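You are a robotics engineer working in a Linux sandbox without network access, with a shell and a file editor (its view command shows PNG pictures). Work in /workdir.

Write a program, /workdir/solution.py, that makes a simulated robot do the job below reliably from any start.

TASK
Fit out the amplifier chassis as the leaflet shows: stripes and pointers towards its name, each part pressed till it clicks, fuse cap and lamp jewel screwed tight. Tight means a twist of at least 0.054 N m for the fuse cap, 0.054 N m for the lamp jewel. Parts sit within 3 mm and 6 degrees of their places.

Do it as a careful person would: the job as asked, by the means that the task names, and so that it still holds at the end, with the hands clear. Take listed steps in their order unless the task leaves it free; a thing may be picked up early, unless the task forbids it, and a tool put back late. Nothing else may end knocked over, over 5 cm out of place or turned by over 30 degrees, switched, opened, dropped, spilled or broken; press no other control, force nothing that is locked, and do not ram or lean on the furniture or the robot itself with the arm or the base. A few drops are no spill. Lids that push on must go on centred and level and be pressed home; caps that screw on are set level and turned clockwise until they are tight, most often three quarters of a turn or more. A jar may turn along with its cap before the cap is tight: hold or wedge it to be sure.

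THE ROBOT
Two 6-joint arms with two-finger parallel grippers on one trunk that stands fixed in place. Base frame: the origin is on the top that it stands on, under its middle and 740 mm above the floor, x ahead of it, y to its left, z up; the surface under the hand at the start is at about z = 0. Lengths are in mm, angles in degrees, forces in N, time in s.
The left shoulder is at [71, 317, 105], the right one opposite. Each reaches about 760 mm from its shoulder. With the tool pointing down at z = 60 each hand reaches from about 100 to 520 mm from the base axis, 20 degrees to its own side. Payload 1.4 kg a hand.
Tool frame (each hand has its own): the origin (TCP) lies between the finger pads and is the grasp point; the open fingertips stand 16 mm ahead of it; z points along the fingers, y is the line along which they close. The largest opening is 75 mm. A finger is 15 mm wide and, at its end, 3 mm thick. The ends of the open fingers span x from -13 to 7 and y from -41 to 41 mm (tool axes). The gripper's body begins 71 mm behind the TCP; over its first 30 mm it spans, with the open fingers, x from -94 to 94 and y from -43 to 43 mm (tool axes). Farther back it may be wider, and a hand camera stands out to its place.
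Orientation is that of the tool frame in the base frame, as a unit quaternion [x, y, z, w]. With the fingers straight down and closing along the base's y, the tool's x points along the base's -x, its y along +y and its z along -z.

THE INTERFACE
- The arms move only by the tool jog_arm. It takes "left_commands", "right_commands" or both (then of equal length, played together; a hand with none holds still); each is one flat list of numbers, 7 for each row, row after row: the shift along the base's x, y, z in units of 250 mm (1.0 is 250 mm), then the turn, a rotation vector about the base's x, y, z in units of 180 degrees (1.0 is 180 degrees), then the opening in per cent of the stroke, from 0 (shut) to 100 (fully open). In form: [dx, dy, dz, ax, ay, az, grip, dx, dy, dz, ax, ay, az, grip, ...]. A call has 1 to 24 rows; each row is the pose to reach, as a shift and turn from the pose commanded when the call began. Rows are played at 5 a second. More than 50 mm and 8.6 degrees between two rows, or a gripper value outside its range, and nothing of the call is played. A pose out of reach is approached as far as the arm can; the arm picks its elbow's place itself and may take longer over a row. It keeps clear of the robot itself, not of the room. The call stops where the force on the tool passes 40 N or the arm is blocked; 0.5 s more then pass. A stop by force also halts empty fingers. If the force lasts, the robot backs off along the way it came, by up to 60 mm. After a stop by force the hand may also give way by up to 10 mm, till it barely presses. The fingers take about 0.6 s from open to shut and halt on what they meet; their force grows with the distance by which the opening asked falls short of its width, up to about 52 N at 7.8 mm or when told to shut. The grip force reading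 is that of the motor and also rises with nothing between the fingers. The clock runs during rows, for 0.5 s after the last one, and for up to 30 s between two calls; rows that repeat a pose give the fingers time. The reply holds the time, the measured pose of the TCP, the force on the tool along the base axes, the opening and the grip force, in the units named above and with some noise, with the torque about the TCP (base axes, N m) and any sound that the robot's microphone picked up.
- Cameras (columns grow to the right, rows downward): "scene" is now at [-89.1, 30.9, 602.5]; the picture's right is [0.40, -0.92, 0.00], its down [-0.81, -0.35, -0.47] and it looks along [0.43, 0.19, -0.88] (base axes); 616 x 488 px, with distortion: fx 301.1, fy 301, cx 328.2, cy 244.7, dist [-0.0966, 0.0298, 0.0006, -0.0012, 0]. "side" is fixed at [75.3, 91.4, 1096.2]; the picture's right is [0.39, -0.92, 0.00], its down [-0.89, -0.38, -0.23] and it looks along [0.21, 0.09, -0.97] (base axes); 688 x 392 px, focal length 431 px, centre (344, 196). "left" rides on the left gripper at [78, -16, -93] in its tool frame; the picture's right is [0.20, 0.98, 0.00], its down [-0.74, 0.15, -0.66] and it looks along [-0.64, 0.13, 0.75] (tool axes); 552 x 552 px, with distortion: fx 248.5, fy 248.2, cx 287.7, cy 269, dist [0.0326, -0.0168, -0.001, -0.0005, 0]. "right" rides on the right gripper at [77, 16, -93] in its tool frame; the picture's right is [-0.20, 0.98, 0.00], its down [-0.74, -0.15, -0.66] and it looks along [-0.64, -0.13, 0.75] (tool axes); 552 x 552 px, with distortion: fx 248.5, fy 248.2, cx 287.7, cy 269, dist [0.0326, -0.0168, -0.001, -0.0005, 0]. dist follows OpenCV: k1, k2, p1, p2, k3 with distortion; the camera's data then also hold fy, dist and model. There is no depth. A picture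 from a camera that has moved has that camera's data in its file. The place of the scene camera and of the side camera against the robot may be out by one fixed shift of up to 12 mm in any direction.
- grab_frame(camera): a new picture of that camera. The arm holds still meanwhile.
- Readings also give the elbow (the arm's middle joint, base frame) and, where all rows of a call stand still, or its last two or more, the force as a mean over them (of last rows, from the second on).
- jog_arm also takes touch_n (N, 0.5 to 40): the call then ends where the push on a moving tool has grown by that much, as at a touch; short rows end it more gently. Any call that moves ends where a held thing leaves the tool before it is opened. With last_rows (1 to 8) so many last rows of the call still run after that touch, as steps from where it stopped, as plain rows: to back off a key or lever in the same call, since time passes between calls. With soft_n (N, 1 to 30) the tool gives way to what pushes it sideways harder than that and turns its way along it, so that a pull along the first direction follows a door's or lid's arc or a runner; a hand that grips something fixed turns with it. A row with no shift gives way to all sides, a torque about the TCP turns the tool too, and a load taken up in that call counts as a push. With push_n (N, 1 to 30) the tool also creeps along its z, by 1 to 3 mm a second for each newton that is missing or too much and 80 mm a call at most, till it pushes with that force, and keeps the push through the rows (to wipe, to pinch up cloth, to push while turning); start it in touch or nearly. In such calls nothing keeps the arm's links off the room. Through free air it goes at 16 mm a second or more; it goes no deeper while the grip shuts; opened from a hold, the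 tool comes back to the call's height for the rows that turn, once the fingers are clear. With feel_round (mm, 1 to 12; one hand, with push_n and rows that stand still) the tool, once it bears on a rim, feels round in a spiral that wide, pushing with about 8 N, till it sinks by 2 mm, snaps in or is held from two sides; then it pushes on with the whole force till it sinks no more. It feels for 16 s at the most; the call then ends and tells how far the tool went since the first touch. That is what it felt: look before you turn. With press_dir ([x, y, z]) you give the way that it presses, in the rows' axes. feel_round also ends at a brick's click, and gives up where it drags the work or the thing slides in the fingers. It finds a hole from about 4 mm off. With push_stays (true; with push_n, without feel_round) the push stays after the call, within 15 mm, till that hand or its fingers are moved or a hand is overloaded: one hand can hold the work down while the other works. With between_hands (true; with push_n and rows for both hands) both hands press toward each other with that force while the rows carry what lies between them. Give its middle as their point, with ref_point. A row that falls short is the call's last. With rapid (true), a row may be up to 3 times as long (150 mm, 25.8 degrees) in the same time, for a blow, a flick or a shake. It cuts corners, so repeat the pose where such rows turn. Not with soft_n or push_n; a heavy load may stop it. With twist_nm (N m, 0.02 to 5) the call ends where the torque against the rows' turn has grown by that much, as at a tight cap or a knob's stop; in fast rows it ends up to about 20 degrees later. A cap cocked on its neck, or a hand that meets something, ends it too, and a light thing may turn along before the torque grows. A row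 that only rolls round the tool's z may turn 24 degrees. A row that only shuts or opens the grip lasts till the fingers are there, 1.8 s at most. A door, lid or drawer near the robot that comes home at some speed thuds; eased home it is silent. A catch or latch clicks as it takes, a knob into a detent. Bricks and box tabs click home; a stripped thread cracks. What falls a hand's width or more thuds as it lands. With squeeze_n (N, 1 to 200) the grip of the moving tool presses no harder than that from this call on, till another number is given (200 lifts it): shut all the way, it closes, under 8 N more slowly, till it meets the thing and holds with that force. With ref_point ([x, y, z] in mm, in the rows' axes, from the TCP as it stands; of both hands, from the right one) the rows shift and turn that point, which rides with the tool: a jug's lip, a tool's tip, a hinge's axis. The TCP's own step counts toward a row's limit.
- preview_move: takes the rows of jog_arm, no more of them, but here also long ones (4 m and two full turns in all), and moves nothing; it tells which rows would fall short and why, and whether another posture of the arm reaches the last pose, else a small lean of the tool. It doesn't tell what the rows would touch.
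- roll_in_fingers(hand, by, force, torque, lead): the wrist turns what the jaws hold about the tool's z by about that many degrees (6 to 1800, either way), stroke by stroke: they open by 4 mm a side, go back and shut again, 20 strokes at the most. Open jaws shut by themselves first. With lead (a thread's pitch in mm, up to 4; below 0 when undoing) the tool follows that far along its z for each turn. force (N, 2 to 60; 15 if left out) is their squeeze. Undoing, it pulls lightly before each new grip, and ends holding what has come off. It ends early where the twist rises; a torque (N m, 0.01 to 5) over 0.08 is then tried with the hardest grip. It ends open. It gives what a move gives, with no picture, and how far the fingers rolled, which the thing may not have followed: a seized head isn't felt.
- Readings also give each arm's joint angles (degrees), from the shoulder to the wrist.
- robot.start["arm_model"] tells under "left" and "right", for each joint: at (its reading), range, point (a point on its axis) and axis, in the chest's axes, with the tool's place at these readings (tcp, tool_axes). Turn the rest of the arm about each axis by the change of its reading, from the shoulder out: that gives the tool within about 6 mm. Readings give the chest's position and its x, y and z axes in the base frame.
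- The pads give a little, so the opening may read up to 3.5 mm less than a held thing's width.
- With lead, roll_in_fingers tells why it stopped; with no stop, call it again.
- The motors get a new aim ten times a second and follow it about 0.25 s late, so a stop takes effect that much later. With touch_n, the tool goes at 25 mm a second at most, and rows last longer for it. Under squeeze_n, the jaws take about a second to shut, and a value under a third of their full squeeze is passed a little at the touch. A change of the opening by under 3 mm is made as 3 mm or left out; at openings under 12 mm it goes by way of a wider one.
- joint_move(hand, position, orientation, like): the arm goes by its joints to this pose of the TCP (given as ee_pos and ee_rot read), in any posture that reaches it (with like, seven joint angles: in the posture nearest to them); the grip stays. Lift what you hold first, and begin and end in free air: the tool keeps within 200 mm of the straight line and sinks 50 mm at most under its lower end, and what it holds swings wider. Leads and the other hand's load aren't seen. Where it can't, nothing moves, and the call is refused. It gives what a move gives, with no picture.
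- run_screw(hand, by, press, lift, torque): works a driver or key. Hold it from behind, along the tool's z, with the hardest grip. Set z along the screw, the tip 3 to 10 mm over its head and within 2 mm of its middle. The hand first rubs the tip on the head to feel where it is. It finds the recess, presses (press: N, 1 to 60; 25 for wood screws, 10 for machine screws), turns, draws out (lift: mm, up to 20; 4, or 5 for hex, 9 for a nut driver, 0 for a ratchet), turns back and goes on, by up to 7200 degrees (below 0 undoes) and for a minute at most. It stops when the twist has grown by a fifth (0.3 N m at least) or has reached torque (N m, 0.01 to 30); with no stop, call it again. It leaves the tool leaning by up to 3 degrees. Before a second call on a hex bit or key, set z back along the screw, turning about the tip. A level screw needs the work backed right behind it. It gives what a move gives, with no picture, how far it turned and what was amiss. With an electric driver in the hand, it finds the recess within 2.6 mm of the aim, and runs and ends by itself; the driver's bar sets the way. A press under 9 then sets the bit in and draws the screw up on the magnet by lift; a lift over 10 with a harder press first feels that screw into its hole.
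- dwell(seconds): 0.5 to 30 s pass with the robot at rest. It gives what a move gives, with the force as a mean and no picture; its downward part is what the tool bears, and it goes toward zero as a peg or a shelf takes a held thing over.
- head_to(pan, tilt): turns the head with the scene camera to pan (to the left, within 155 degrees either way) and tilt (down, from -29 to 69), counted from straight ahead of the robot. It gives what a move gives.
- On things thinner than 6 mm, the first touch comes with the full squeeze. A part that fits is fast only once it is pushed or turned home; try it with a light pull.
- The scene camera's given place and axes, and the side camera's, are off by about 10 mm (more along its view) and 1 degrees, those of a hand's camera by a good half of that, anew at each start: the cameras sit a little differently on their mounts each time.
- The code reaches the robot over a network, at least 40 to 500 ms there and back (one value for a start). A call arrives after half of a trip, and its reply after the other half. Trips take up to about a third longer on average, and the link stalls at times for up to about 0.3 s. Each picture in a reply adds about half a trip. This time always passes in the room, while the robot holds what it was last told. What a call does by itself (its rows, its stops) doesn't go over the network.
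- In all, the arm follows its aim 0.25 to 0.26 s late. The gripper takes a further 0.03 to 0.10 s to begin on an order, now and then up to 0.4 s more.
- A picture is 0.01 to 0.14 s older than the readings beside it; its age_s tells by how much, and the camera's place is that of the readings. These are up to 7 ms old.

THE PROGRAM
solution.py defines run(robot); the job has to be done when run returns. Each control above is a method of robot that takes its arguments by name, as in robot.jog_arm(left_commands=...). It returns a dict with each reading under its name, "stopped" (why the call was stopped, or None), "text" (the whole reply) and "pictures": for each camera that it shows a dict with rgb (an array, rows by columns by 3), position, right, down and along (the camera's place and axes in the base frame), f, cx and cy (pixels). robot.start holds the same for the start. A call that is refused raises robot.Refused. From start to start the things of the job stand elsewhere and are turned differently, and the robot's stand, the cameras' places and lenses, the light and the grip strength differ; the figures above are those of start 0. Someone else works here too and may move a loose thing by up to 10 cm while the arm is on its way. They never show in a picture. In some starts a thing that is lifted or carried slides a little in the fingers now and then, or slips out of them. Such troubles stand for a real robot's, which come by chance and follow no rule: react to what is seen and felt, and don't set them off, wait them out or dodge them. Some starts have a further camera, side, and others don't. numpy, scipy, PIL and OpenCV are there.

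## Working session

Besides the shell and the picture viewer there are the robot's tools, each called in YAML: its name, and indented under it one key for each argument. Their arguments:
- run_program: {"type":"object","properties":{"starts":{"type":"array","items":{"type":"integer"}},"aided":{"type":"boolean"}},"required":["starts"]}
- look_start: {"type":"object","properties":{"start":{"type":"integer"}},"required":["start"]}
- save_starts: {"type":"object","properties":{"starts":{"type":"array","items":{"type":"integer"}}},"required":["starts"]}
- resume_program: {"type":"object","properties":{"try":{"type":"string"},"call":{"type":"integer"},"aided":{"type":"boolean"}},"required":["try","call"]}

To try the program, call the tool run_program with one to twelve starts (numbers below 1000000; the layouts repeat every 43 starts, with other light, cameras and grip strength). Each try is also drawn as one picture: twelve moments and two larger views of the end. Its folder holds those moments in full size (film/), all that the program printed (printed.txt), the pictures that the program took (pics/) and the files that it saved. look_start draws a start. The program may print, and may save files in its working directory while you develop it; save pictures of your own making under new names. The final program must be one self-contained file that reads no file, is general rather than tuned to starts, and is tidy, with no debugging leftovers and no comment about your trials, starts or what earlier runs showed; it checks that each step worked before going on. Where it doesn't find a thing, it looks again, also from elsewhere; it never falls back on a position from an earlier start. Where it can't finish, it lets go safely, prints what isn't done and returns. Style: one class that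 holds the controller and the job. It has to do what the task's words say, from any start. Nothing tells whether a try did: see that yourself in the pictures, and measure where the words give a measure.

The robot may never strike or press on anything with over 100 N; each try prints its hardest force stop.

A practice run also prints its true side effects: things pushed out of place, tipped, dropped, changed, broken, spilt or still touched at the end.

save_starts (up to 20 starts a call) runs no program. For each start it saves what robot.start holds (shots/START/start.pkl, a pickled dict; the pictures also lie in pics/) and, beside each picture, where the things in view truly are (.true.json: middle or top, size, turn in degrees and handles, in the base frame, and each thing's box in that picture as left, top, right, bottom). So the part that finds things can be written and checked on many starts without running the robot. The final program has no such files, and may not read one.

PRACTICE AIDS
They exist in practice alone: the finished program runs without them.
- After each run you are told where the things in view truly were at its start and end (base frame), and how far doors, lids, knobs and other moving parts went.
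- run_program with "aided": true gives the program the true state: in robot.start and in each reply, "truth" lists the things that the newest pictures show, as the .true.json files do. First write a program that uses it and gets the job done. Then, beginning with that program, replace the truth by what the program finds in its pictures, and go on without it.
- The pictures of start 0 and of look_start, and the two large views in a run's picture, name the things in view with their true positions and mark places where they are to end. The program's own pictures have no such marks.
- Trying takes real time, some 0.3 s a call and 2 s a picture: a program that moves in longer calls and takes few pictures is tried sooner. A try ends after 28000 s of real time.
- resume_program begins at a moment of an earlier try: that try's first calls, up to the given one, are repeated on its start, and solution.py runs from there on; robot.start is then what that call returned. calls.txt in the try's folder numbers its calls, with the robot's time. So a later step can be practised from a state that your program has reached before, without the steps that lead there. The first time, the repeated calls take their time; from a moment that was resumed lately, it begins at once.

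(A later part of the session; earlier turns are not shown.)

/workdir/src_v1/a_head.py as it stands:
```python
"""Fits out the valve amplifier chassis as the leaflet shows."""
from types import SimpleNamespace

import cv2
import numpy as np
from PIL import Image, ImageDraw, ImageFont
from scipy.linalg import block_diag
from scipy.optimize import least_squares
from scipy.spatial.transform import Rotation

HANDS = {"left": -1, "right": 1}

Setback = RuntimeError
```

```bash
cd /workdir; ls; wc -l src/*.py; cat src/a_head.py src/b_const.py src/b_kinds.py
```

```text
__pycache__
build.py
close.pkl
core.py
data.pkl
dev.py
devfit.py
devjob.py
ed.py
err.py
fake.py
fing.py
fm.pkl
full.sh
kin0.py
lab.py
lg.sh
log.txt
lying.pkl
marks.py
mkclose.py
mkdata.py
mklying.py
mont.py
pics
poses6.pkl
prof.pkl
prof.py
prof2.py
res.sh
runs
rv.py
sfm.pkl
sfm.py
shots
show.sh
sm.sh
solution.py
src
src_v1
st
start0
t1.py
t10.py
t11.py
t12.py
t2.py
t20.py
t21.py
t22.py
t23.py
t24.py
t25.py
t26.py
t27.py
t28.py
t29.py
t3.py
t4.py
t5.py
t6.py
t7.py
t8.py
t9.py
tab.py
tab2.py
tplan.py
v
views6.pkl
vis.py
    15 src/a_head.py
    71 src/b_const.py
   101 src/b_kinds.py
   454 src/c_math.py
   212 src/d_class.py
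   136 src/e_plan.py
   286 src/f_see.py
   276 src/g_find.py
   150 src/h_move.py
   205 src/i_hand.py
   141 src/j_job.py
     4 src/z_run.py
  2051 total
"""Fits out the valve amplifier chassis as the leaflet shows."""
import re
from itertools import product
from types import SimpleNamespace

import cv2
import numpy as np
from PIL import Image, ImageDraw, ImageFont
from scipy.linalg import block_diag
from scipy.optimize import least_squares
from scipy.spatial.transform import Rotation

HANDS = {"left": -1, "right": 1}

Setback = RuntimeError
# ---------------------------------------------------------------- the robot (mm, degrees)

OPEN = 75.0
TCP_OFFSET = (44.0, 0.0, 166.3)
# Calibration of an arm: six joint offsets, the step from the camera's nominal tool frame to the
# true one, how far joints 2 to 5 sag for each metre of lever that the hand's weight has, the base's step.
CALIBRATION_MEAN = np.array([0.0] * 12 + [0.9, 0.9, 5.4, 3.3] + [0.0, 0.0, 0.0, 0.0, -0.8])
CALIBRATION_SPREAD = np.array([2.0] * 6 + [5.0] * 3 + [0.6] * 3 + [0.5, 0.6, 1.5, 1.5] + [12.0] * 3 + [0.5, 0.6])
# What the calibration leaves unexplained at the TCP, mostly play in the joints.
WOBBLE = np.array([0.6, 0.6, 0.4, 0.2, 0.2, 0.2])
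# A fading shake of all joints leaves them in the middle of their friction.
SHAKE = np.outer([0.6, 0.6, -0.5, -0.5, 0.4, 0.4, -0.3, -0.3, 0.2, 0.2, -0.1, -0.1, 0, 0], [1, 1, -1, 1, 1, 1])
# A slight wobble of all joints lets a part that is being lowered find its socket.
DITHER = np.array([0.3, 0.3, -0.4, 0.7, 0.6, 0.4])
# How far each joint gives way (degrees for each N m).
GIVE = np.degrees(1 / np.array([80, 80, 80, 10, 10, 10]))
# Outline of the finger on the camera's side and of the other one: tool x, depth behind the pad, tool z.
FINGER_OUTLINES = (
    np.array([(-53.4, 2.5, -37.9), (-17.5, 0, 1), (-4.9, 0, 15.2), (5.4, 0, 15), (5, 2.9, 16.8),
              (5.3, 7.8, -11.2), (5.1, 25, -51.9)]),
    np.array([(-53.9, 2.4, -37.5), (-18.1, 0, 2), (-5.6, 0, 16), (4.6, 0, 16.1), (5.6, 2.4, 16),
              (5.6, 7.3, -11.2), (5.5, 22.6, -47.8), (4.2, 24.4, -59.8)]))
FINGER_ROOT = np.array([(6, 0, -17), (6, 4, -63), (6, 27, -63), (-62, 3, -57)])
# Cuts through a finger: tool z, its far edge's x, its thickness at the near and at the far edge.
FINGER_CUTS = np.array([(16, -5, 3, 3), (2, -18, 6, 4), (-14, -30, 9, 6), (-26, -42, 14, 9), (-38, -57, 20, 14),
                        (-45, -76, 23, 20), (-48, -94, 25, 24), (-62, -94, 27, 25)])
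# The fingers' rail, the camera's boom, the camera and the wrist: from and to along tool x, y and z.
HAND_BOXES = ((-94, 8, -43, 43, -80, -56), (-16, 60, -22, 22, -108, -88), (60, 96, -34, 34, -112, -72),
              (-125, 37, -81, 81, -195, -137))
PALM = ((-94, 0, -56), (8, 0, -56), (8, 0, -88), (60, 0, -88), (60, 0, -72), (96, 0, -72))
AZIMUTHS = np.arange(0, 360, 10)
FINGER_GAP = 12.0
PARKED = np.array([-70.0, -15.0, 95.0, 70.0, 90.0, 0.0])

# ---------------------------------------------------------------- the map of heights

MAP_CORNER = np.array([-300.0, -1000.0])
MAP_CELL = 2.0
MAP_SHAPE = (650, 1000)
MARGINS = np.array([0, 2, 4, 6, 10, 14, 20, 28])

# ---------------------------------------------------------------- the chassis (origin: middle of its top)

CHASSIS_TOP = 50.0
MARK_PITCH = 0.5
# Pin holes of a socket: radius of their ring, radius of a hole, their angles.
PIN_RINGS = {"octal": (8.73, 1.3, 22.5 + 45 * np.arange(8)), "noval": (5.95, 1.0, 36 * np.arange(-4, 5))}
# Names and sockets that a camera finds its place by: what, where, width, height.
MARKS = (
    ("FILTER", (43.0, 31.27, 0), 30.7, 6.6), ("FILTER", (43.0, -30.7, 0), 30.7, 6.6),
    ("RECT", (-28.92, 107.6, 0), 23.6, 6.3), ("POWER", (-28.83, 40.05, 0), 31.2, 6.2),
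    ("POWER", (-28.83, -27.9, 0), 31.2, 6.2), ("FUSE 2A", (-24.85, -83.02, 0), 31.0, 5.6),
    ("PILOT", (-36.9, -128.2, 0), 25.6, 6.4), ("PRE 1", (-91.03, 122.76, 0), 25.8, 6.5),
    ("PRE 2", (-90.87, 70.04, 0), 25.4, 6.5), ("PRE 3", (-90.9, 17.9, 0), 25.0, 6.4),
    ("GAIN", (-90.9, -31.7, 0), 21.2, 6.2), ("TONE", (-90.85, -77.45, 0), 23.8, 6.4),
    ("LEVEL", (-90.87, -123.9, 0), 29.0, 6.6),
    *(("octal", (x, y, 14), 22, 21) for x, y in ((72, 31), (72, -31), (0, 108), (0, 40), (0, -28))),
    *(("noval", (-70, y, 11), 17, 16) for y in (122, 70, 18)))

# The chassis' box and transformers, the trays and the bin beside them: from and to along x and y, top.
FURNITURE = ((-109, 109, -148, 148, 0), (42, 102, 72, 142, 56), (42, 102, -142, -72, 56), (-170, 160, -760, -462, 25))
TRAY_HALF = (129.8, 135.1)
TRAY_OFFSET = 310.0
TRAY_FLOOR = 5.0
TRAY_RIM = 12.7
TRAY_EDGE = 2.0
# The chassis' colour in units of the trays' grey.
CHASSIS_SHADE = 0.83
# Sockets and holders: radius and height.
FIXTURES = {"octal": (17.4, 13.3), "noval": (11, 11), "ring": (9, 12.3), "post": (6.8, 20), "lamp": (6.5, 17),
            "shaft": (3, 15)}

# ---------------------------------------------------------------- the parts (origin: foot; the stripe faces -x)

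TINTS = ("dark", "smoky", "blue", "red", "cream", "yellow")
OCTAL_FOOT = ((0, 0), (3.9, 0), (3.9, 14))
# profile: radius and height; rims: heights of its sharp edges; paints: radius, from and to which height, tint;
# grips: heights to take it at; depth: how far ahead of the TCP it is held; bare: the fingertips stay above this height;
# stem: how deep it sits in its socket; rest: how far above its seat it stays unless pressed or screwed;
# push: what presses it home (N); slots: where it waits (tray, x, y, height); seats: where it goes on the chassis.
KINDS = {
    "filter capacitor": dict(
        profile=(*OCTAL_FOOT, (16, 14), (16, 21), (16.4, 21.1), (16.4, 73), (15.6, 74.8), (12.5, 76.2), (0, 76.2)),
        rims=(14, 21, 76.2), stripe=((16.5, 14.6), (16.5, 70)), stripe_width=4.4, stripe_tint="yellow",
        paints=((16, 14, 18, "dark"), (16, 28, 70, "blue")),
        grips=(37, 50, 64), side_grips=(27, 39, 52, 66), depth=0, bare=15, squeeze=40,
        holder="octal", socket="octal", stem=14, rest=7.5, push=20,
        slots=[("left", 0, y, 7) for y in (-80, 80)], seats=[(72, -31, 0), (72, 31, 0)]),
    "power valve": dict(
        profile=(*OCTAL_FOOT, (15.9, 14), (15.9, 36.8), (14.6, 36.9), (14.6, 79), (13.2, 83.4), (7.8, 89.2), (0, 91.8)),
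        rims=(14, 36.8), stripe=((16.1, 14.3), (16.1, 34.7)), stripe_width=4.4, stripe_tint="yellow",
        paints=((15, 16, 34, "dark"), (8, 44, 76, "dark")),
        grips=(56, 70), side_grips=(26, 48, 60, 72), depth=0, bare=37, squeeze=30,
        holder="octal", socket="octal", stem=14, rest=7.5, push=26,
        slots=[("left", 77, y, 7) for y in (-80, 0)], seats=[(0, -28, 0), (0, 40, 0)]),
    "rectifier valve": dict(
        profile=(*OCTAL_FOOT, (16.2, 14), (16.2, 36.8), (14.1, 36.9), (17.2, 47.4), (19.6, 63), (18.2, 70.6),
                 (13.5, 80.6), (12.9, 89), (10, 93.8), (0, 99)),
        rims=(14, 36.8), stripe=((16.4, 14.4), (16.4, 34.8)), stripe_width=4.4, stripe_tint="yellow",
        paints=((16, 16, 34, "red"), (8, 46, 70, "dark")),
        grips=(63,), side_grips=(25, 63, 84), depth=0, bare=15, squeeze=30,
        holder="octal", socket="octal", stem=14, rest=7.5, push=26,
        slots=[("left", 77, 80, 7)], seats=[(0, 108, 0)]),
    "preamp valve": dict(
        profile=((0, 0), (6, 0), (6, 9), (10.6, 9), (10.6, 47), (9, 50.8), (1.2, 55.5), (1.1, 59), (0, 59)),
        rims=(), stripe=((10.8, 9.7), (10.8, 42.9)), stripe_width=4.4, stripe_tint="yellow",
        paints=((8, 14, 48, "smoky"),),
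        grips=(28, 38), side_grips=(18, 29, 40), depth=0, bare=10, squeeze=30,
        holder="noval", socket="noval", stem=9, rest=6, push=20,
        slots=[("left", -77, y, 9) for y in (-80, 0, 80)], seats=[(-70, y, 2) for y in (18, 70, 122)]),
    "valve shield": dict(
        profile=((0, 1), (12.8, 1), (12.8, 13), (12.8, 14.6), (12.8, 52.4), (12.8, 54), (12.8, 65.6), (5.6, 65.6), (0, 65.6)),
        rims=(13, 14.6, 52.4, 54, 65.6), stripe=None,
        paints=((12, 6, 56, "smoky"), (0, 65.6, 65.6, "dark")),
        grips=(38, 52), side_grips=(20, 38, 56), depth=0, bare=2, squeeze=45,
        holder=None, socket=None, stem=62, rest=3.5, push=26,
        slots=[("right", 77, y, 5) for y in (80, 0, -80)], seats=[(-70, y, -1.5) for y in (122, 70, 18)]),
    "glass fuse": dict(
        profile=((0, 0), (2.9, 0), (2.9, 33), (0, 33)),
        rims=(33,), stripe=None,
        paints=((2, 18, 32, "smoky"),),
        grips=(28,), side_grips=(16, 27), depth=11, bare=22, squeeze=25,
        holder="ring", socket="post", stem=20.5, rest=0, push=0,
        slots=[("right", -77, 80, 5)], seats=[(-4, -83, 0)]),
    "lamp jewel": dict(
        profile=((0, 0), (10.6, 0), (10.6, 17.7), (8.9, 20), (0, 20)),
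        rims=(17.7,), stripe=None,
        paints=((8, 12, 19, "red"),),
        grips=(11,), side_grips=(10,), depth=7, bare=1.5, squeeze=25,
        holder=None, socket="lamp", stem=16, rest=3, push=0,
        slots=[("right", -77, -80, 5)], seats=[(-16, -128, 1)]),
    "fuse cap": dict(
        profile=((0, 0), (11.1, 0), (11.1, 21.7), (8.6, 24.4), (0, 24.4)),
        rims=(21.7,), stripe=None,
        paints=((10, 5, 22, "dark"),),
        grips=(14,), side_grips=(12,), depth=5, bare=2, squeeze=25,
        holder=None, socket="post", stem=8.5, rest=3, push=0,
        slots=[("right", -77, 0, 5)], seats=[(-4, -83, 12)]),
    "control knob": dict(
        profile=((0, 0), (13.5, 0), (13.5, 4), (10, 4), (10, 19.9), (0, 19.9)),
        rims=(4, 19.9), stripe=((10.6, 6), (10.6, 20.8), (0, 20.8)), stripe_width=2, stripe_tint="smoky",
        paints=((9, 6, 19, "cream"),),
        grips=(13,), side_grips=(13,), depth=8, bare=4.5, squeeze=40,
        holder=None, socket="shaft", stem=15, rest=4.3, push=20,
        slots=[("right", 0, y, 5) for y in (80, 0, -80)], seats=[(-70, y, 0) for y in (-32, -78, -124)]),
}

# ---------------------------------------------------------------- the job

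LEAFLET = (("filter capacitor",), ("power valve", "rectifier valve"), ("preamp valve",), ("valve shield",),
           ("glass fuse",), ("lamp jewel", "fuse cap"), ("control knob",))
# The first views: hand, what it looks at (in the chassis' frame), from how far.
SURVEY = (("right", (-30, -70, 0), 190), ("right", (-30, -70, 0), 190), ("right", (0, -290, -30), 210),
          ("right", (30, -310, -30), 210), ("right", (-20, -330, -30), 210),
          ("left", (-30, 50, 0), 190), ("left", (-30, 50, 0), 190), ("left", (0, 290, -20), 220),
          ("left", (30, 330, -20), 220), ("left", (40, 430, -30), 220), ("left", (0, 440, -30), 220))
# What the hands keep clear of till they have seen the parts: from and to along x and y, top.
UNSEEN = ((-160, 170, 150, 560, 62), (-130, 130, -445, -175, 25))
RISE = 12.0
# How far ahead of the TCP a part may be held that is taken from the side.
SIDE_DEPTHS = (7, 11.5)
DETOUR = 6.0
# The cost of a move from which on it pays to take a neighbour out of the way first.
AWKWARD = 40.0
# How far (mm, degrees) the command may lie beyond the tool in a push; any further, and the arm counts as blocked.
MOST_LEAD = np.array([135, 25])
# Where a part is tried, in turn, round the place where its socket is seen: along the camera's sight and across it.
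PECKS = ((0, 0), (1.8, 0), (-1.8, 0), (0, 1.5), (0, -1.5), (3.5, 0), (-3.5, 0))
# The twist beyond that of the loose thread at which a cap counts as tight (N m).
TIGHT = 0.1
MOST_TURNS = 5
MOST_MOVES = 12
```

```bash
cd /workdir; cat src/c_math.py src/d_class.py
```

```text
# ---------------------------------------------------------------- poses


def shift(x, y, z):
    """Pose (4 x 4) that only shifts; the arguments may be arrays."""
    offset = np.stack(np.broadcast_arrays(x, y, z), -1)
    pose = np.tile(np.eye(4), offset.shape[:-1] + (1, 1))
    pose[..., :3, 3] = offset
    return pose


def turn(axis, degrees):
    """Pose that only turns about the axis "x", "y" or "z"."""
    angle = np.radians(degrees)
    i, j = {"x": (1, 2), "y": (2, 0), "z": (0, 1)}[axis]
    pose = np.tile(np.eye(4), np.shape(angle) + (1, 1))
    pose[..., i, i] = pose[..., j, j] = np.cos(angle)
    pose[..., j, i] = np.sin(angle)
    pose[..., i, j] = -np.sin(angle)
    return pose


def to_pose(step):
    """Pose from a shift (mm) and a rotation vector (degrees)."""
    step = np.array(step, float)
    pose = shift(*step[..., :3].T)
    pose[..., :3, :3] = Rotation.from_rotvec(step[..., 3:], degrees=True).as_matrix()
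    return pose


def to_step(pose):
    return np.concatenate([pose[..., :3, 3], Rotation.from_matrix(pose[..., :3, :3]).as_rotvec(degrees=True)], -1)


def small_step(pose):
    """Like to_step, for turns of a few degrees and arrays of any shape."""
    skew = pose[..., :3, :3] - np.swapaxes(pose[..., :3, :3], -1, -2)
    return np.concatenate([pose[..., :3, 3], np.degrees(skew[..., [2, 0, 1], [1, 2, 0]]) / 2], -1)


def inverse(pose):
    return np.linalg.inv(pose)


def carry(pose, points):
    """Points (n x 3) carried by one pose or by an array of poses."""
    return np.asarray(points, float) @ np.swapaxes(pose[..., :3, :3], -1, -2) + pose[..., None, :3, 3]


def unit(vector):
    return vector / np.maximum(np.linalg.norm(vector, axis=-1, keepdims=True), 1e-9)


def wrapped(degrees):
    return (degrees + 180) % 360 - 180


def heading(vector):
    return np.degrees(np.arctan2(vector[..., 1], vector[..., 0]))


# ---------------------------------------------------------------- pictures


def project(view, points):
    """Pixels at which a view shows points of the base frame."""
    local = (np.asarray(points, float) - view.pose[:3, 3]) @ view.pose[:3, :3]
    x, y = np.moveaxis(np.clip(local[..., :2] / np.maximum(local[..., 2:], 1e-3), -1.7, 1.7), -1, 0)
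    k1, k2, p1, p2, k3 = view.dist
    r2 = x * x + y * y
    gain = 1 + r2 * (k1 + r2 * (k2 + r2 * k3))
    bent = [x * gain + 2 * p1 * x * y + p2 * (r2 + 2 * x * x), y * gain + p1 * (r2 + 2 * y * y) + 2 * p2 * x * y]
    return np.stack(bent, -1) * view.focal + view.centre


def sample(image, pixels):
    """Values of an image at an array of pixels; zero outside of it."""
    flat = np.asarray(pixels, np.float32).reshape(-1, 2)
    padded = np.zeros((len(flat) // 1024 + 1, 1024, 2), np.float32)
    padded.reshape(-1, 2)[:len(flat)] = flat
    values = cv2.remap(image, padded, None, cv2.INTER_LINEAR)
    return values.reshape(-1, *image.shape[2:])[:len(flat)].reshape(pixels.shape[:-1] + image.shape[2:])


def gradients(image):
    smooth = cv2.GaussianBlur(image, (0, 0), 0.7)
    return [np.atleast_3d(cv2.Sobel(smooth, -1, 1 - k, k, scale=1 / 8)) for k in (0, 1)]


def tints(rgb):
    """How well each pixel shows each of the TINTS; its colour is given in units of the trays' grey."""
    red, green, blue = cv2.split(np.log(cv2.GaussianBlur(rgb, (0, 0), 1.0) + 0.03))
    ramp = lambda value, none, full: np.clip((value - none) / (full - none), 0, 1)
    reddish, bluish = ramp(red - green, 0.35, 0.6), ramp(blue - red, 0.25, 0.5)
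    plain = (1 - reddish) * (1 - bluish)
    cream = ramp(green - blue, 0.04, 0.1) * ramp(red - green, 0.16, 0.11) * ramp(green, -0.6, -0.35)
    yellow = ramp(green - blue, 0.4, 0.7) * ramp(red - green, 0.4, 0.25)
    dark, smoky = ramp(green, -0.4, -0.85) * plain, ramp(green, -0.08, -0.35) * plain
    return np.array([dark, smoky, bluish, reddish, cream, yellow])


def in_sight(view, points):
    return sample(view.free, project(view, points)) > 0.99


def pixel_slopes(view, frame, points):
    """How the pixels of points move (n x 2 x 6) as their frame takes a small step."""
    nudged = frame @ to_pose(np.eye(6) * 0.01)
    return np.moveaxis(project(view, carry(nudged, points)) - project(view, carry(frame, points)), 0, -1) / 0.01


def level_grid(centre, half_x, half_y, pitch):
    """Level grid of points, laid out as seen from the front: rows run towards -x, columns towards -y."""
    x, y = (np.arange(round(h / pitch), -round(h / pitch) - 1, -1) * pitch for h in (half_x, half_y))
    return np.stack(np.broadcast_arrays(x[:, None], y[None, :], 0.0), -1) + centre


def peak_offset(before, at, after):
    """Where a parabola through three values peaks, in steps from the middle one."""
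    return np.clip((after - before) / np.maximum(2 * (2 * at - before - after), 1e-9), -0.5, 0.5)


def search(score, spread, rounds=5, samples=1500):
    """Cross-entropy search round zero for the step with the highest score."""
    rng = np.random.default_rng(0)
    steps = rng.normal(size=(samples, len(spread))) * spread
    steps[0] = 0
    for _ in range(rounds):
        elite = steps[np.argsort(-score(steps))[:samples // 40]]
        steps = elite[rng.integers(len(elite), size=samples) * rng.integers(2, size=samples)]
        steps = steps + rng.normal(size=(samples, len(elite))) @ (elite - elite.mean(0)) * 0.7 / np.sqrt(len(elite))
        steps[:len(elite)] = elite
    return steps[np.argmax(score(steps))]


def mark_picture(name, width, height):
    """What a name or a socket of the chassis looks like from above, and the mask of what counts."""
    fine = MARK_PITCH / 8
    grid = level_grid(0, height / 2 + 1.5, width / 2 + 1, MARK_PITCH)
    rows, columns = grid.shape[:2]
    canvas = np.zeros((rows * 8, columns * 8), np.float32)
    mask = np.ones((rows, columns), np.float32)
    if name in PIN_RINGS:
        radius, hole, angles = PIN_RINGS[name]
        for angle in np.radians(angles):
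            spot = np.array(canvas.shape[::-1]) / 2 - 0.5 - radius / fine * np.array([np.sin(angle), np.cos(angle)])
            cv2.circle(canvas, np.round(spot * 16).astype(int), round(hole / fine * 16), -1, -1, shift=4)
        mask *= np.abs(np.linalg.norm(grid, axis=-1) - radius - 0.5) < 2.8
    else:
        sheet = Image.new("L", (700, 140))
        ImageDraw.Draw(sheet).text((20, 10), name, 255, ImageFont.load_default(90), stroke_width=4)
        size = (2 * round(width / fine / 2), 2 * round(height / fine / 2))
        top, left = (canvas.shape[0] - size[1]) // 2, (canvas.shape[1] - size[0]) // 2
        canvas[top:top + size[1], left:left + size[0]] = np.array(sheet.crop(sheet.getbbox()).resize(size)) / 255
    return cv2.GaussianBlur(cv2.resize(canvas, (columns, rows), interpolation=cv2.INTER_AREA), (0, 0), 1.0), mask


def edge_candidates(view, pixels, normals, signs, reach):
    """The four clearest edges along each normal: their offsets (px) and weights.

    A sign of 1 asks for an edge that is brighter along the normal, -1 for a darker one, 0 for either."""
    steps = np.arange(-reach - 0.5, reach + 0.6, 0.5)
    spots = pixels[:, None] + normals[:, None] * steps[:, None]
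    along = normals[:, None, ::-1] * [1, -1]
    gx, gy = (sum(sample(g, spots + k * along) for k in (-1, 0, 1)) / 3 for g in view.gradients)
    across = gx * normals[:, None, :1] + gy * normals[:, None, 1:]
    strength = np.linalg.norm(across, axis=-1)
    aligned = strength ** 2 / ((gx ** 2 + gy ** 2).sum(-1) + 1e-6)
    weight = aligned ** 3 * strength ** 2 / (strength ** 2 + 4.0 ** 2) * (across.sum(-1) * signs[:, None] >= 0)
    before, at, after = strength[:, :-2], strength[:, 1:-1], strength[:, 2:]
    weight = weight[:, 1:-1] * (at > before) * (at >= after)
    offset = steps[1:-1] + 0.5 * peak_offset(before, at, after)
    best = np.argsort(-weight, axis=1)[:, :4]
    return np.take_along_axis(offset, best, 1), np.take_along_axis(weight, best, 1)


def fit_outline(outlines, spread, reaches=(12, 5, 2.5), mean=None):
    """Fits the step of a rigid thing's frame that lays its outline on the edges of one or more views.

    outlines(step) gives (view, frame, points, tangents, signs) for each view. Returns the step,
    the information that the edges give on it and the share of the outline that lies on an edge."""
    spread = np.maximum(spread, 1e-3)
    mean = np.zeros(6) if mean is None else mean
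    step, information, support = np.zeros(6), np.zeros((6, 6)), 0.0
    for reach in reaches:
        found = []
        for view, frame, points, tangents, signs in outlines(step):
            if len(points):
                pixels = project(view, carry(frame, points))
                normals = unit(project(view, carry(frame, points + 0.1 * tangents)) - pixels)[:, ::-1] * [1, -1]
                slopes = np.einsum("ni,nij->nj", normals, pixel_slopes(view, frame, points))
                found.append((slopes, *edge_candidates(view, pixels, normals, signs, reach)))
        if not found:
            return step, np.zeros((6, 6)), 0.0
        slopes, offsets, weights = (np.concatenate(column) for column in zip(*found))
        move = np.zeros(6)
        if reach > 3:
            lags = np.arange(-reach - 3, reach + 3.1, 0.25)
            table = (weights[..., None] * np.exp(-0.5 * ((lags - offsets[..., None]) / (0.4 + reach / 12)) ** 2)).max(1)

            def score(moves):
                index = np.clip(np.round((moves @ slopes.T - lags[0]) * 4).astype(int), 0, len(lags) - 1)
                prior = (((step + moves - mean) / spread) ** 2).sum(1)
                return table[np.arange(len(table)), index].sum(1) - 0.004 * len(table) * prior

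            pixel_gain = np.sqrt((slopes ** 2).mean(0)) + 1e-9
            move = search(score, np.minimum(spread, 0.6 * reach / pixel_gain))
        for sigma in (1.0, 0.8, 0.6, 0.5, 0.5):
            gaps = offsets - (slopes @ move)[:, None]
            pull = weights * np.exp(-0.5 * (gaps / sigma) ** 2)
            support = pull.max(1).mean()
            pull = pull / (pull.sum(1, keepdims=True) + 0.15)
            information = slopes.T * pull.sum(1) @ slopes
            move = move + np.linalg.solve(information + np.diag(spread ** -2.0),
                                          slopes.T @ (pull * gaps).sum(1) - (step + move - mean) / spread ** 2)
        step = to_step(to_pose(step) @ to_pose(move))
    return step, information, support


# ---------------------------------------------------------------- shapes


def spread_along(line, pitch):
    """Points at most a pitch apart along a polyline."""
    line = np.asarray(line, float)
    pieces = [np.linspace(a, b, int(np.linalg.norm(b - a) / pitch) + 1, endpoint=False) for a, b in zip(line, line[1:])]
    return np.vstack(pieces + [line[-1:]])


def turned_points(profile, pitch):
    """Points on the body that a profile (radius, height) sweeps round the z axis."""
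    rings = []
    for radius, height in spread_along(profile, pitch):
        angles = np.linspace(0, 2 * np.pi, int(2 * np.pi * radius / pitch) + 1, endpoint=False)
        rings.append(np.stack([radius * np.cos(angles), radius * np.sin(angles), np.full_like(angles, height)], 1))
    return np.vstack(rings)


def box_points(x0, x1, y0, y1, z0, z1, pitch):
    """Points on the faces of a box."""
    axes = [np.linspace(a, b, int(np.ceil((b - a) / pitch)) + 1) for a, b in ((x0, x1), (y0, y1), (z0, z1))]
    points = np.stack(np.meshgrid(*axes), -1).reshape(-1, 3)
    return points[(np.isclose(points, (x0, y0, z0)) | np.isclose(points, (x1, y1, z1))).any(1)]


def finger_points(opening):
    """Points on those faces of the fingers that can meet something, in the tool frame."""
    points = []
    for z, far, near_depth, far_depth in spread_along(FINGER_CUTS, 14):
        for share in np.linspace(0, 1, int((7 - far) / 17) + 2):
            x, depth = 7 + share * (far - 7), near_depth + share * (far_depth - near_depth)
            inner = share in (0, 1)
            points += [(x, side * (opening / 2 + d), z) for side in (-1, 1) for d in (depth, 0)[:1 + inner]]
    return points


def gripper_points(opening):
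    """Points on those faces of the hand that can meet something, in the tool frame."""
    points = finger_points(opening)
    for x0, x1, y0, y1, z0, z1 in HAND_BOXES:
        if z1 > -100:
            points += list(box_points(x0, x1, y0, y1, z1, z1, 18))
        for z in (z0, z1)[:1 + (z1 <= -100)]:
            points += list(spread_along([(x0, y0, z), (x1, y0, z), (x1, y1, z), (x0, y1, z), (x0, y0, z)], 28))
    return np.array(points)


def tray_outline(eye):
    """Points and tangents of a tray's outer edge as it shows from a point in its frame."""
    points, tangents = [], []
    for outward in np.array([(1, 0, 0), (0, 1, 0), (-1, 0, 0), (0, -1, 0)]):
        tangent = np.cross([0, 0, 1], outward)
        half, length = np.abs(outward[:2]) @ TRAY_HALF, np.abs(tangent[:2]) @ TRAY_HALF - 14
        sight = unit(np.array([eye @ outward - half, eye[2]]))
        height = TRAY_RIM / 2 if sight[0] > 0 else TRAY_RIM - TRAY_EDGE
        middle = outward * (half - TRAY_EDGE * (1 - sight[1])) + [0, 0, height - TRAY_EDGE * sight[0]]
        points += [middle + t * tangent for t in np.linspace(-length, length, 40)]
        tangents += [tangent] * 40
    return np.array(points), np.array(tangents)


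def inside_body(profile, points, slack=0.0):
    radii, heights = np.transpose(profile)
    return np.hypot(points[..., 0], points[..., 1]) < np.interp(points[..., 2], heights, radii, -99, -99) + slack


def inside_gripper(opening, points, slack=1.5):
    x, y, z = np.moveaxis(points, -1, 0)
    far, thickness = (np.interp(z, FINGER_CUTS[::-1, 0], FINGER_CUTS[::-1, k]) for k in (1, 2))
    behind_pad = np.abs(y) - opening / 2
    finger = (z < 16 + slack) & (x > far - slack) & (behind_pad > 0) & (behind_pad < thickness + slack)
    return (x < 6 + slack) & (finger | (z < -56 + slack) & (np.abs(y) < 50))


def body_outline(kind, eye, pitch=1.5):
    """Points and tangents of a part's silhouette and rims as they show from a point in its frame."""
    profile, points, tangents = np.array(kind.profile, float), [], []
    normals = np.diff(profile, axis=0)[:, ::-1] * [1, -1]
    distance, towards = np.hypot(*eye[:2]), np.arctan2(eye[1], eye[0])
    for k, (radius, height) in enumerate(profile[1:-1]):
        angles = np.linspace(-np.pi, np.pi, int(2 * np.pi * radius / pitch) + 4, endpoint=False)
        sight = np.stack([distance * np.cos(angles) - radius, np.full_like(angles, eye[2] - height)])
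        below, above = normals[k:k + 2] @ sight > 0
        angles = towards + angles[(below | above) if height in kind.rims else (below != above)]
        points.append(np.stack([radius * np.cos(angles), radius * np.sin(angles), np.full_like(angles, height)], 1))
        tangents.append(np.stack([-np.sin(angles), np.cos(angles), 0 * angles], 1))
    for low, high, normal in zip(profile, profile[1:], normals):
        cosine = normal @ (low - [0, eye[2]]) / (normal[0] * distance + 1e-9)
        if abs(cosine) < 1:
< truncated lines 311-381 >
...(low, top, *kind.rims))


def paint_dabs(kind):
    """Where a kind's colours show and where not: towards the eye, aside, height, tint, share of the score."""
    radii, heights = np.transpose(kind.profile)
    dabs = []
    for radius, low, high, tint in kind.paints:
        levels = np.linspace(low, high, 2 + int((high - low) / 14))
        share = 0.5 / len(levels) / len(kind.paints)
        for z, side in product(levels, (-1, 1)):
            beside = np.interp(z, heights, radii) + 7
            dabs.append((0.85 * radius, side * 0.5 * radius, z, TINTS.index(tint), share))
            dabs.append((0, side * beside, min(z, kind.height - 4), TINTS.index(tint), -share / 2))
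    return np.array(dabs, np.float32)


def ways_to_hold(kind, styles):
    """The tool's poses in a part's frame, by style (tilt, height and depth of the grip, lowest fingertip) and azimuth."""
    tilt, grip, depth, bare = np.transpose(styles)
    tools = shift(0, 0, grip) @ turn("y", 180 - tilt) @ shift(1.5, 0, -depth)
    tips = carry(tools, [(-5, 0, 16), (5.5, 0, 16), (-17, 0, 1)])[..., 2].min(1)
    palm = carry(tools, spread_along(PALM, 5))
    beside = np.linalg.norm(palm[..., :2], axis=-1) > kind.radius + 6
    usable = (tips >= bare) & (beside | (np.abs(palm[..., 2] - kind.height / 2) > kind.height / 2 + 6)).all(1)
    cosine, sine = np.abs(np.cos(np.radians(tilt))) + 1e-3, np.abs(np.sin(np.radians(tilt))) + 1e-3
    lengthwise = np.where(np.abs(tilt) < 90, kind.height - tips, grip + 16) + 14
    retreat = np.minimum(lengthwise / cosine, (kind.radius + 30 - depth * sine) / sine)
    return SimpleNamespace(tool=turn("z", AZIMUTHS) @ tools[usable, None], retreat=retreat[usable], tilt=tilt[usable],
                           cost=(np.minimum(np.abs(tilt), 70)[usable] / 45) ** 2 + (depth[usable] - kind.depth).clip(0) ** 3 / 400)


def make_kind(name, facts):
    kind = make_shape(facts["profile"], facts["rims"])
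    vars(kind).update(facts, name=name)
    kind.dabs = paint_dabs(kind)
    styles = list(product(range(-90, 91, 10), kind.grips, [kind.depth], [kind.bare]))
    kind.grasps = ways_to_hold(kind, styles)
    styles += product([*range(-130, -40, 10), *range(50, 131, 10)], kind.side_grips, SIDE_DEPTHS, [-99])
    kind.side_grasps = ways_to_hold(kind, styles)
    radii, heights = np.transpose(kind.profile)
    kind.width = 2 * np.interp(kind.grips + kind.side_grips, heights, radii).min()
    kind.opening = 2 * kind.radius + FINGER_GAP
    kind.hand = np.vstack([gripper_points(kind.opening), finger_points(kind.width)])
    tilts = turn("y", np.arange(80, 101)) @ shift(0, 0, -kind.height / 2)
    lowest = carry(tilts, kind.cloud)[..., 2].min(1)
    kind.lying = shift(0, 0, -lowest.max()) @ tilts[lowest.argmax()]
    kind.screwed = kind.rest > 0 and not kind.push
    return kind


def make_spot(landmark, local, sunk=0.0, fixture=None, kind=None):
    """A place for a part: its pose there and how deep it sits; a spot for one kind is that kind's seat."""
    return SimpleNamespace(landmark=landmark, local=local, sunk=sunk, fixture=fixture, kind=kind,
                           final=kind is not None, done=False)


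def suits(spot, part):
    return spot.kind is part.kind if spot.final else spot.fixture.name == part.kind.holder


def middle(part):
    return carry(part.pose, [(0, 0, part.kind.height / 2)])[0]


def is_upright(pose):
    return pose[2, 2] > 0.96


def turn_costs(here, there):
    """From the costs of all grasps at two places: those of each move, by hand, style, azimuth and turn on the way."""
    count = len(AZIMUTHS)
    return here[..., None] + there[..., (np.arange(count)[:, None] + np.arange(count)) % count]


class AmplifierFitter:
    """The controller of both arms and the job that they do."""

    def __init__(self, robot):
        self.robot = robot
        self.reply = robot.start
        self.base, self.limits, self.mount = {}, {}, {}
        for hand in HANDS:
            model = robot.start["arm_model"][hand]
            self.base[hand] = np.add(robot.start["chest position"], [*model["point"][0][:2], model["point"][1][2]])
            self.limits[hand] = np.delete(model["range"], 2, 0).T
        self.read = {hand: self.read_pose(hand) for hand in HANDS}
        self.aim = dict(self.read)
        self.opening = dict.fromkeys(HANDS, OPEN)
        self.held = dict.fromkeys(HANDS)
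        self.mark_pictures = [mark_picture(name, width, height) for name, _, width, height in MARKS]
        self.kinds = {name: make_kind(name, facts) for name, facts in KINDS.items()}
        self.rng = np.random.default_rng(0)
        self.clicks, self.doubt = 0, 0.0
        self.forget()

    def forget(self):
        """Clears all that the cameras have told."""
        self.calibration = {hand: CALIBRATION_MEAN.copy() for hand in HANDS}
        self.greys = {hand: [] for hand in HANDS}
        self.finger_fix, self.fixes, self.landmark, self.places = {}, [], {}, []
        self.parts, self.seats, self.holders, self.unseen = [], [], [], []
        self.surveyed = False

    def place(self, name):
        """Pose of the chassis or of the tray on a hand's side."""
        return self.places[self.landmark[name]]

    @property
    def chassis(self):
        return self.place("chassis")

    # ------------------------------------------------------------ kinematics

    def links(self, hand, joints):
        """Frames of shoulder, elbow, wrist pitch, wrist yaw and tool for joint angles (... x 6)."""
        side = HANDS[hand]
        q = np.moveaxis(joints, -1, 0)
        shoulder = shift(*self.base[hand]) @ turn("z", side * q[0]) @ shift(20, 0, 0) @ turn("y", q[1])
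        elbow = shoulder @ shift(0, 0, 264) @ turn("y", q[2])
        pitch = elbow @ shift(-60, 0, 245) @ turn("y", q[3])
        yaw = pitch @ shift(0, 0, 74) @ turn("x", side * (q[4] - 90))
        return shoulder, elbow, pitch, yaw, yaw @ turn("z", side * q[5]) @ shift(*TCP_OFFSET)

    def solve(self, hand, tool):
        """Joint angles at which an ideal arm has this tool pose; NaN where it is too far away."""
        side = HANDS[hand]
        wrist = tool[..., :3, 3] - tool[..., :3, :3] @ TCP_OFFSET - self.base[hand]
        swing = heading(wrist)
        local = turn("z", -swing) @ tool
        pitch = np.arctan2(local[..., 0, 2], local[..., 2, 2]) % (2 * np.pi)
        out = np.hypot(wrist[..., 0], wrist[..., 1]) - 20 - 74 * np.sin(pitch)
        up = wrist[..., 2] - 74 * np.cos(pitch)
        forearm = np.hypot(60, 245)
        cosine = (out ** 2 + up ** 2 - 264 ** 2 - forearm ** 2) / (2 * 264 * forearm)
        bend = np.arccos(np.where(np.abs(cosine) < 1, cosine, np.nan))
        shoulder = np.arctan2(out, up) - np.arctan2(forearm * np.sin(bend), 264 + forearm * cosine)
        elbow = bend + np.arctan2(60, 245)
        yaw = np.pi / 2 - side * np.arcsin(np.clip(local[..., 1, 2], -1, 1))
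        roll = side * np.arctan2(local[..., 1, 0], local[..., 1, 1])
        return np.degrees(np.stack([side * np.radians(swing), shoulder, elbow, pitch - shoulder - elbow, yaw, roll], -1))

    def levers(self, hand, joints, point):
        """The torque (N m) in each joint for each newton that acts downward on a point of the tool."""
        shoulder, elbow, pitch, yaw, tool = self.links(hand, joints)
        point = (tool[..., :3, :3] * np.asarray(point)[..., None, :]).sum(-1) + tool[..., :3, 3]
        torques = [(np.cross(point - frame[..., :3, 3], [0, 0, -1e-3]) * frame[..., :3, axis]).sum(-1)
                   for frame, axis in ((shoulder, 1), (elbow, 1), (pitch, 1), (yaw, 0), (yaw, 2))]
        return np.stack([0 * torques[0], *torques], -1) * [1, 1, 1, 1, HANDS[hand], HANDS[hand]]

    def strain(self, hand, joints, pushing):
        """Which share of the allowed lead a push takes that aims at other joint angles than the arm has."""
        gap = inverse(self.links(hand, joints)[-1]) @ self.links(hand, pushing)[-1]
        angle = np.degrees(np.arccos(np.clip((np.trace(gap, axis1=-2, axis2=-1) - 2) / 2, -1, 1)))
        return np.maximum(np.linalg.norm(gap[..., :3, 3], axis=-1) / MOST_LEAD[0], angle / MOST_LEAD[1])

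    def joint_errors(self, hand, joints, calibration):
        """By how much the joints truly stand beyond what they read."""
        return calibration[:6] + self.levers(hand, joints, (-44, 0, -86)) * [0, *calibration[12:16], 0]

    def true_tool(self, hand, joints, calibration=None):
        calibration = self.calibration[hand] if calibration is None else calibration
        tool = self.links(hand, joints + self.joint_errors(hand, joints, calibration))[-1]
        return self.base_step(hand, calibration) @ tool

    def base_step(self, hand, calibration):
        lean = turn("x", calibration[19]) @ turn("y", calibration[20])
        pivot = self.base[hand] + [300, 0, 0]
        return shift(*pivot + calibration[16:19]) @ lean @ shift(*-pivot)

    def joints_for(self, hand, tool):
        """Joint readings at which the tool truly has this pose."""
        ideal = self.solve(hand, inverse(self.base_step(hand, self.calibration[hand])) @ tool)
        joints = ideal - self.calibration[hand][:6]
        for _ in range(2):
            joints = ideal - self.joint_errors(hand, joints, self.calibration[hand])
        return joints

    def joint_room(self, hand, joints):
        """Degrees to the nearest end of a joint; a nearly straight elbow counts as one."""
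        low, high = self.limits[hand]
        room = np.minimum(np.minimum(joints - low, high - joints).min(-1), (joints[..., 2] - 30) / 2)
        return np.nan_to_num(room, nan=-99.0)

    def joints(self, hand):
        return self.solve(hand, self.read[hand])

    def tool(self, hand):
        return self.true_tool(hand, self.joints(hand))

    def camera_mount(self, hand, calibration=None):
        calibration = self.calibration[hand] if calibration is None else calibration
        return inverse(to_pose(calibration[6:12])) @ self.mount[hand]

    # ------------------------------------------------------------ moving

    def read_pose(self, hand):
        pose = self.links(hand, np.delete(self.reply[hand + "_joint angles"], 2))[-1]
        pose[:3, 3] = self.reply[hand + "_ee_pos"]
        return pose

    def take_reply(self, reply):
        self.reply = reply
        self.read = {hand: self.read_pose(hand) for hand in HANDS}
        self.clicks += bool(re.search("heard:.*(snap|click)", reply["text"]))
        return reply

    def play(self, hand, joints, **options):
        """Plays rows of joint readings."""
        poses = self.links(hand, np.array(joints))[-1]
        if not np.isfinite(poses).all():
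            raise Setback(f"the {hand} arm does not reach that far")
        for first in range(0, len(poses), 24):
            rows, aim = poses[first:first + 24], self.aim[hand]
            turns = Rotation.from_matrix(rows[:, :3, :3] @ aim[:3, :3].T).as_rotvec() / np.pi
            grip = np.full((len(rows), 1), 100 * self.opening[hand] / OPEN)
            commands = np.hstack([(rows[:, :3, 3] - aim[:3, 3]) / 250, turns, grip]).ravel().tolist()
            try:
                reply = self.take_reply(self.robot.jog_arm(**{hand + "_commands": commands}, **options))
            except self.robot.Refused as refusal:
                raise Setback(f"a move of the {hand} arm was refused: {refusal}") from None
            self.aim[hand] = rows[-1]
            short = re.search(r"out of reach.*?row (\d+)(.*short by ([\d.]+) mm)?", reply["text"])
            if reply["stopped"]:
                self.aim[hand] = self.read[hand]
                raise Setback(f"the {hand} arm was stopped: {reply['stopped']}")
            if short:
                before, wanted = [aim, *rows][int(short[1]) - 1:int(short[1]) + 1]
                step = to_step(inverse(before) @ wanted)
                reached = 1 - float(short[3] or 0) / (np.linalg.norm(step[:3]) + 1e-6)
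                self.aim[hand] = before @ to_pose(step * max(reached, 0))
                raise Setback(f"the {hand} arm fell short: {short[0]}")

    def aimed_joints(self, hand):
        """The joint angles that the arm is told to hold."""
        return self.solve(hand, self.aim[hand])

    def spaced(self, hand, path, stride):
        """Rows along a path of joint angles that are at most a stride (mm) and 7 degrees apart and ease in and out."""
        fine = np.concatenate([np.linspace(a, b, 40, endpoint=False) for a, b in zip(path, path[1:])] + [path[-1:]])
        poses = self.links(hand, fine)[-1]
        steps = to_step(inverse(poses[:-1]) @ poses[1:])
        cost = np.maximum(np.linalg.norm(steps[:, :3], axis=1) / stride, np.linalg.norm(steps[:, 3:], axis=1) / 7)
        cost = np.concatenate([[0], np.cumsum(cost + 1e-9)])
        ease = np.minimum(1, np.minimum(np.arange(1, 200), 3) / 3)
        count = int(np.ceil(cost[-1])) + 2
        pace = np.minimum(ease[:count], ease[:count][::-1]) if count < 200 else np.ones(count)
        marks = np.cumsum(pace) / pace.sum() * cost[-1]
        return np.stack([np.interp(marks, cost, column) for column in fine.T], 1)

    def straight(self, hand, start, goal):
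        """Joint readings along the straight line between two true tool poses."""
        step = to_step(inverse(start) @ goal)
        return self.joints_for(hand, start @ to_pose(np.linspace(0, 1, 7)[:, None] * step))

    def follow(self, hand, path, stride=30):
        rows = self.spaced(hand, np.vstack([self.aimed_joints(hand), path]), stride)
        self.play(hand, [*rows, rows[-1]])

    def glide(self, hand, goal, stride=15):
        """Moves the tool straight to a true pose."""
        start = self.true_tool(hand, self.aimed_joints(hand))
        path = self.straight(hand, start, goal)[1:]
        if not np.isfinite(path).all():
            raise Setback(f"the {hand} arm does not reach that far")
        self.follow(hand, path, stride)

    def settle(self, hand, tolerance=0.9):
        """Shakes off the joints' friction and makes up for a load, so that the free tool stands where it should."""
        joints, trim, gaps = self.aimed_joints(hand), np.eye(4), []
        for _ in range(3):
            self.play(hand, joints + SHAKE)
            gaps.append((self.read[hand] - self.aim[hand])[:3, 3])
            if np.linalg.norm(gaps[-1] * [1, 1, 0.5]) < tolerance:
                return
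            nudge = to_pose(to_step(inverse(self.aim[hand]) @ self.read[hand]) * (1 if np.linalg.norm(gaps[-1]) > 5 else 0.6))
            self.aim[hand], trim = self.aim[hand] @ nudge, trim @ nudge
        if np.linalg.norm(np.mean(gaps[1:], 0) * [1, 1, 0.6]) > 3:
            self.aim[hand] = self.aim[hand] @ inverse(trim)
            self.follow(hand, [joints])
            raise Setback(f"the {hand} hand is caught on something")

    def set_opening(self, hand, opening, **options):
        self.opening[hand] = float(np.clip(opening, 0, OPEN))
        self.play(hand, [self.aimed_joints(hand)] * 3, **options)
        return self.reply[hand + "_opening"]
```

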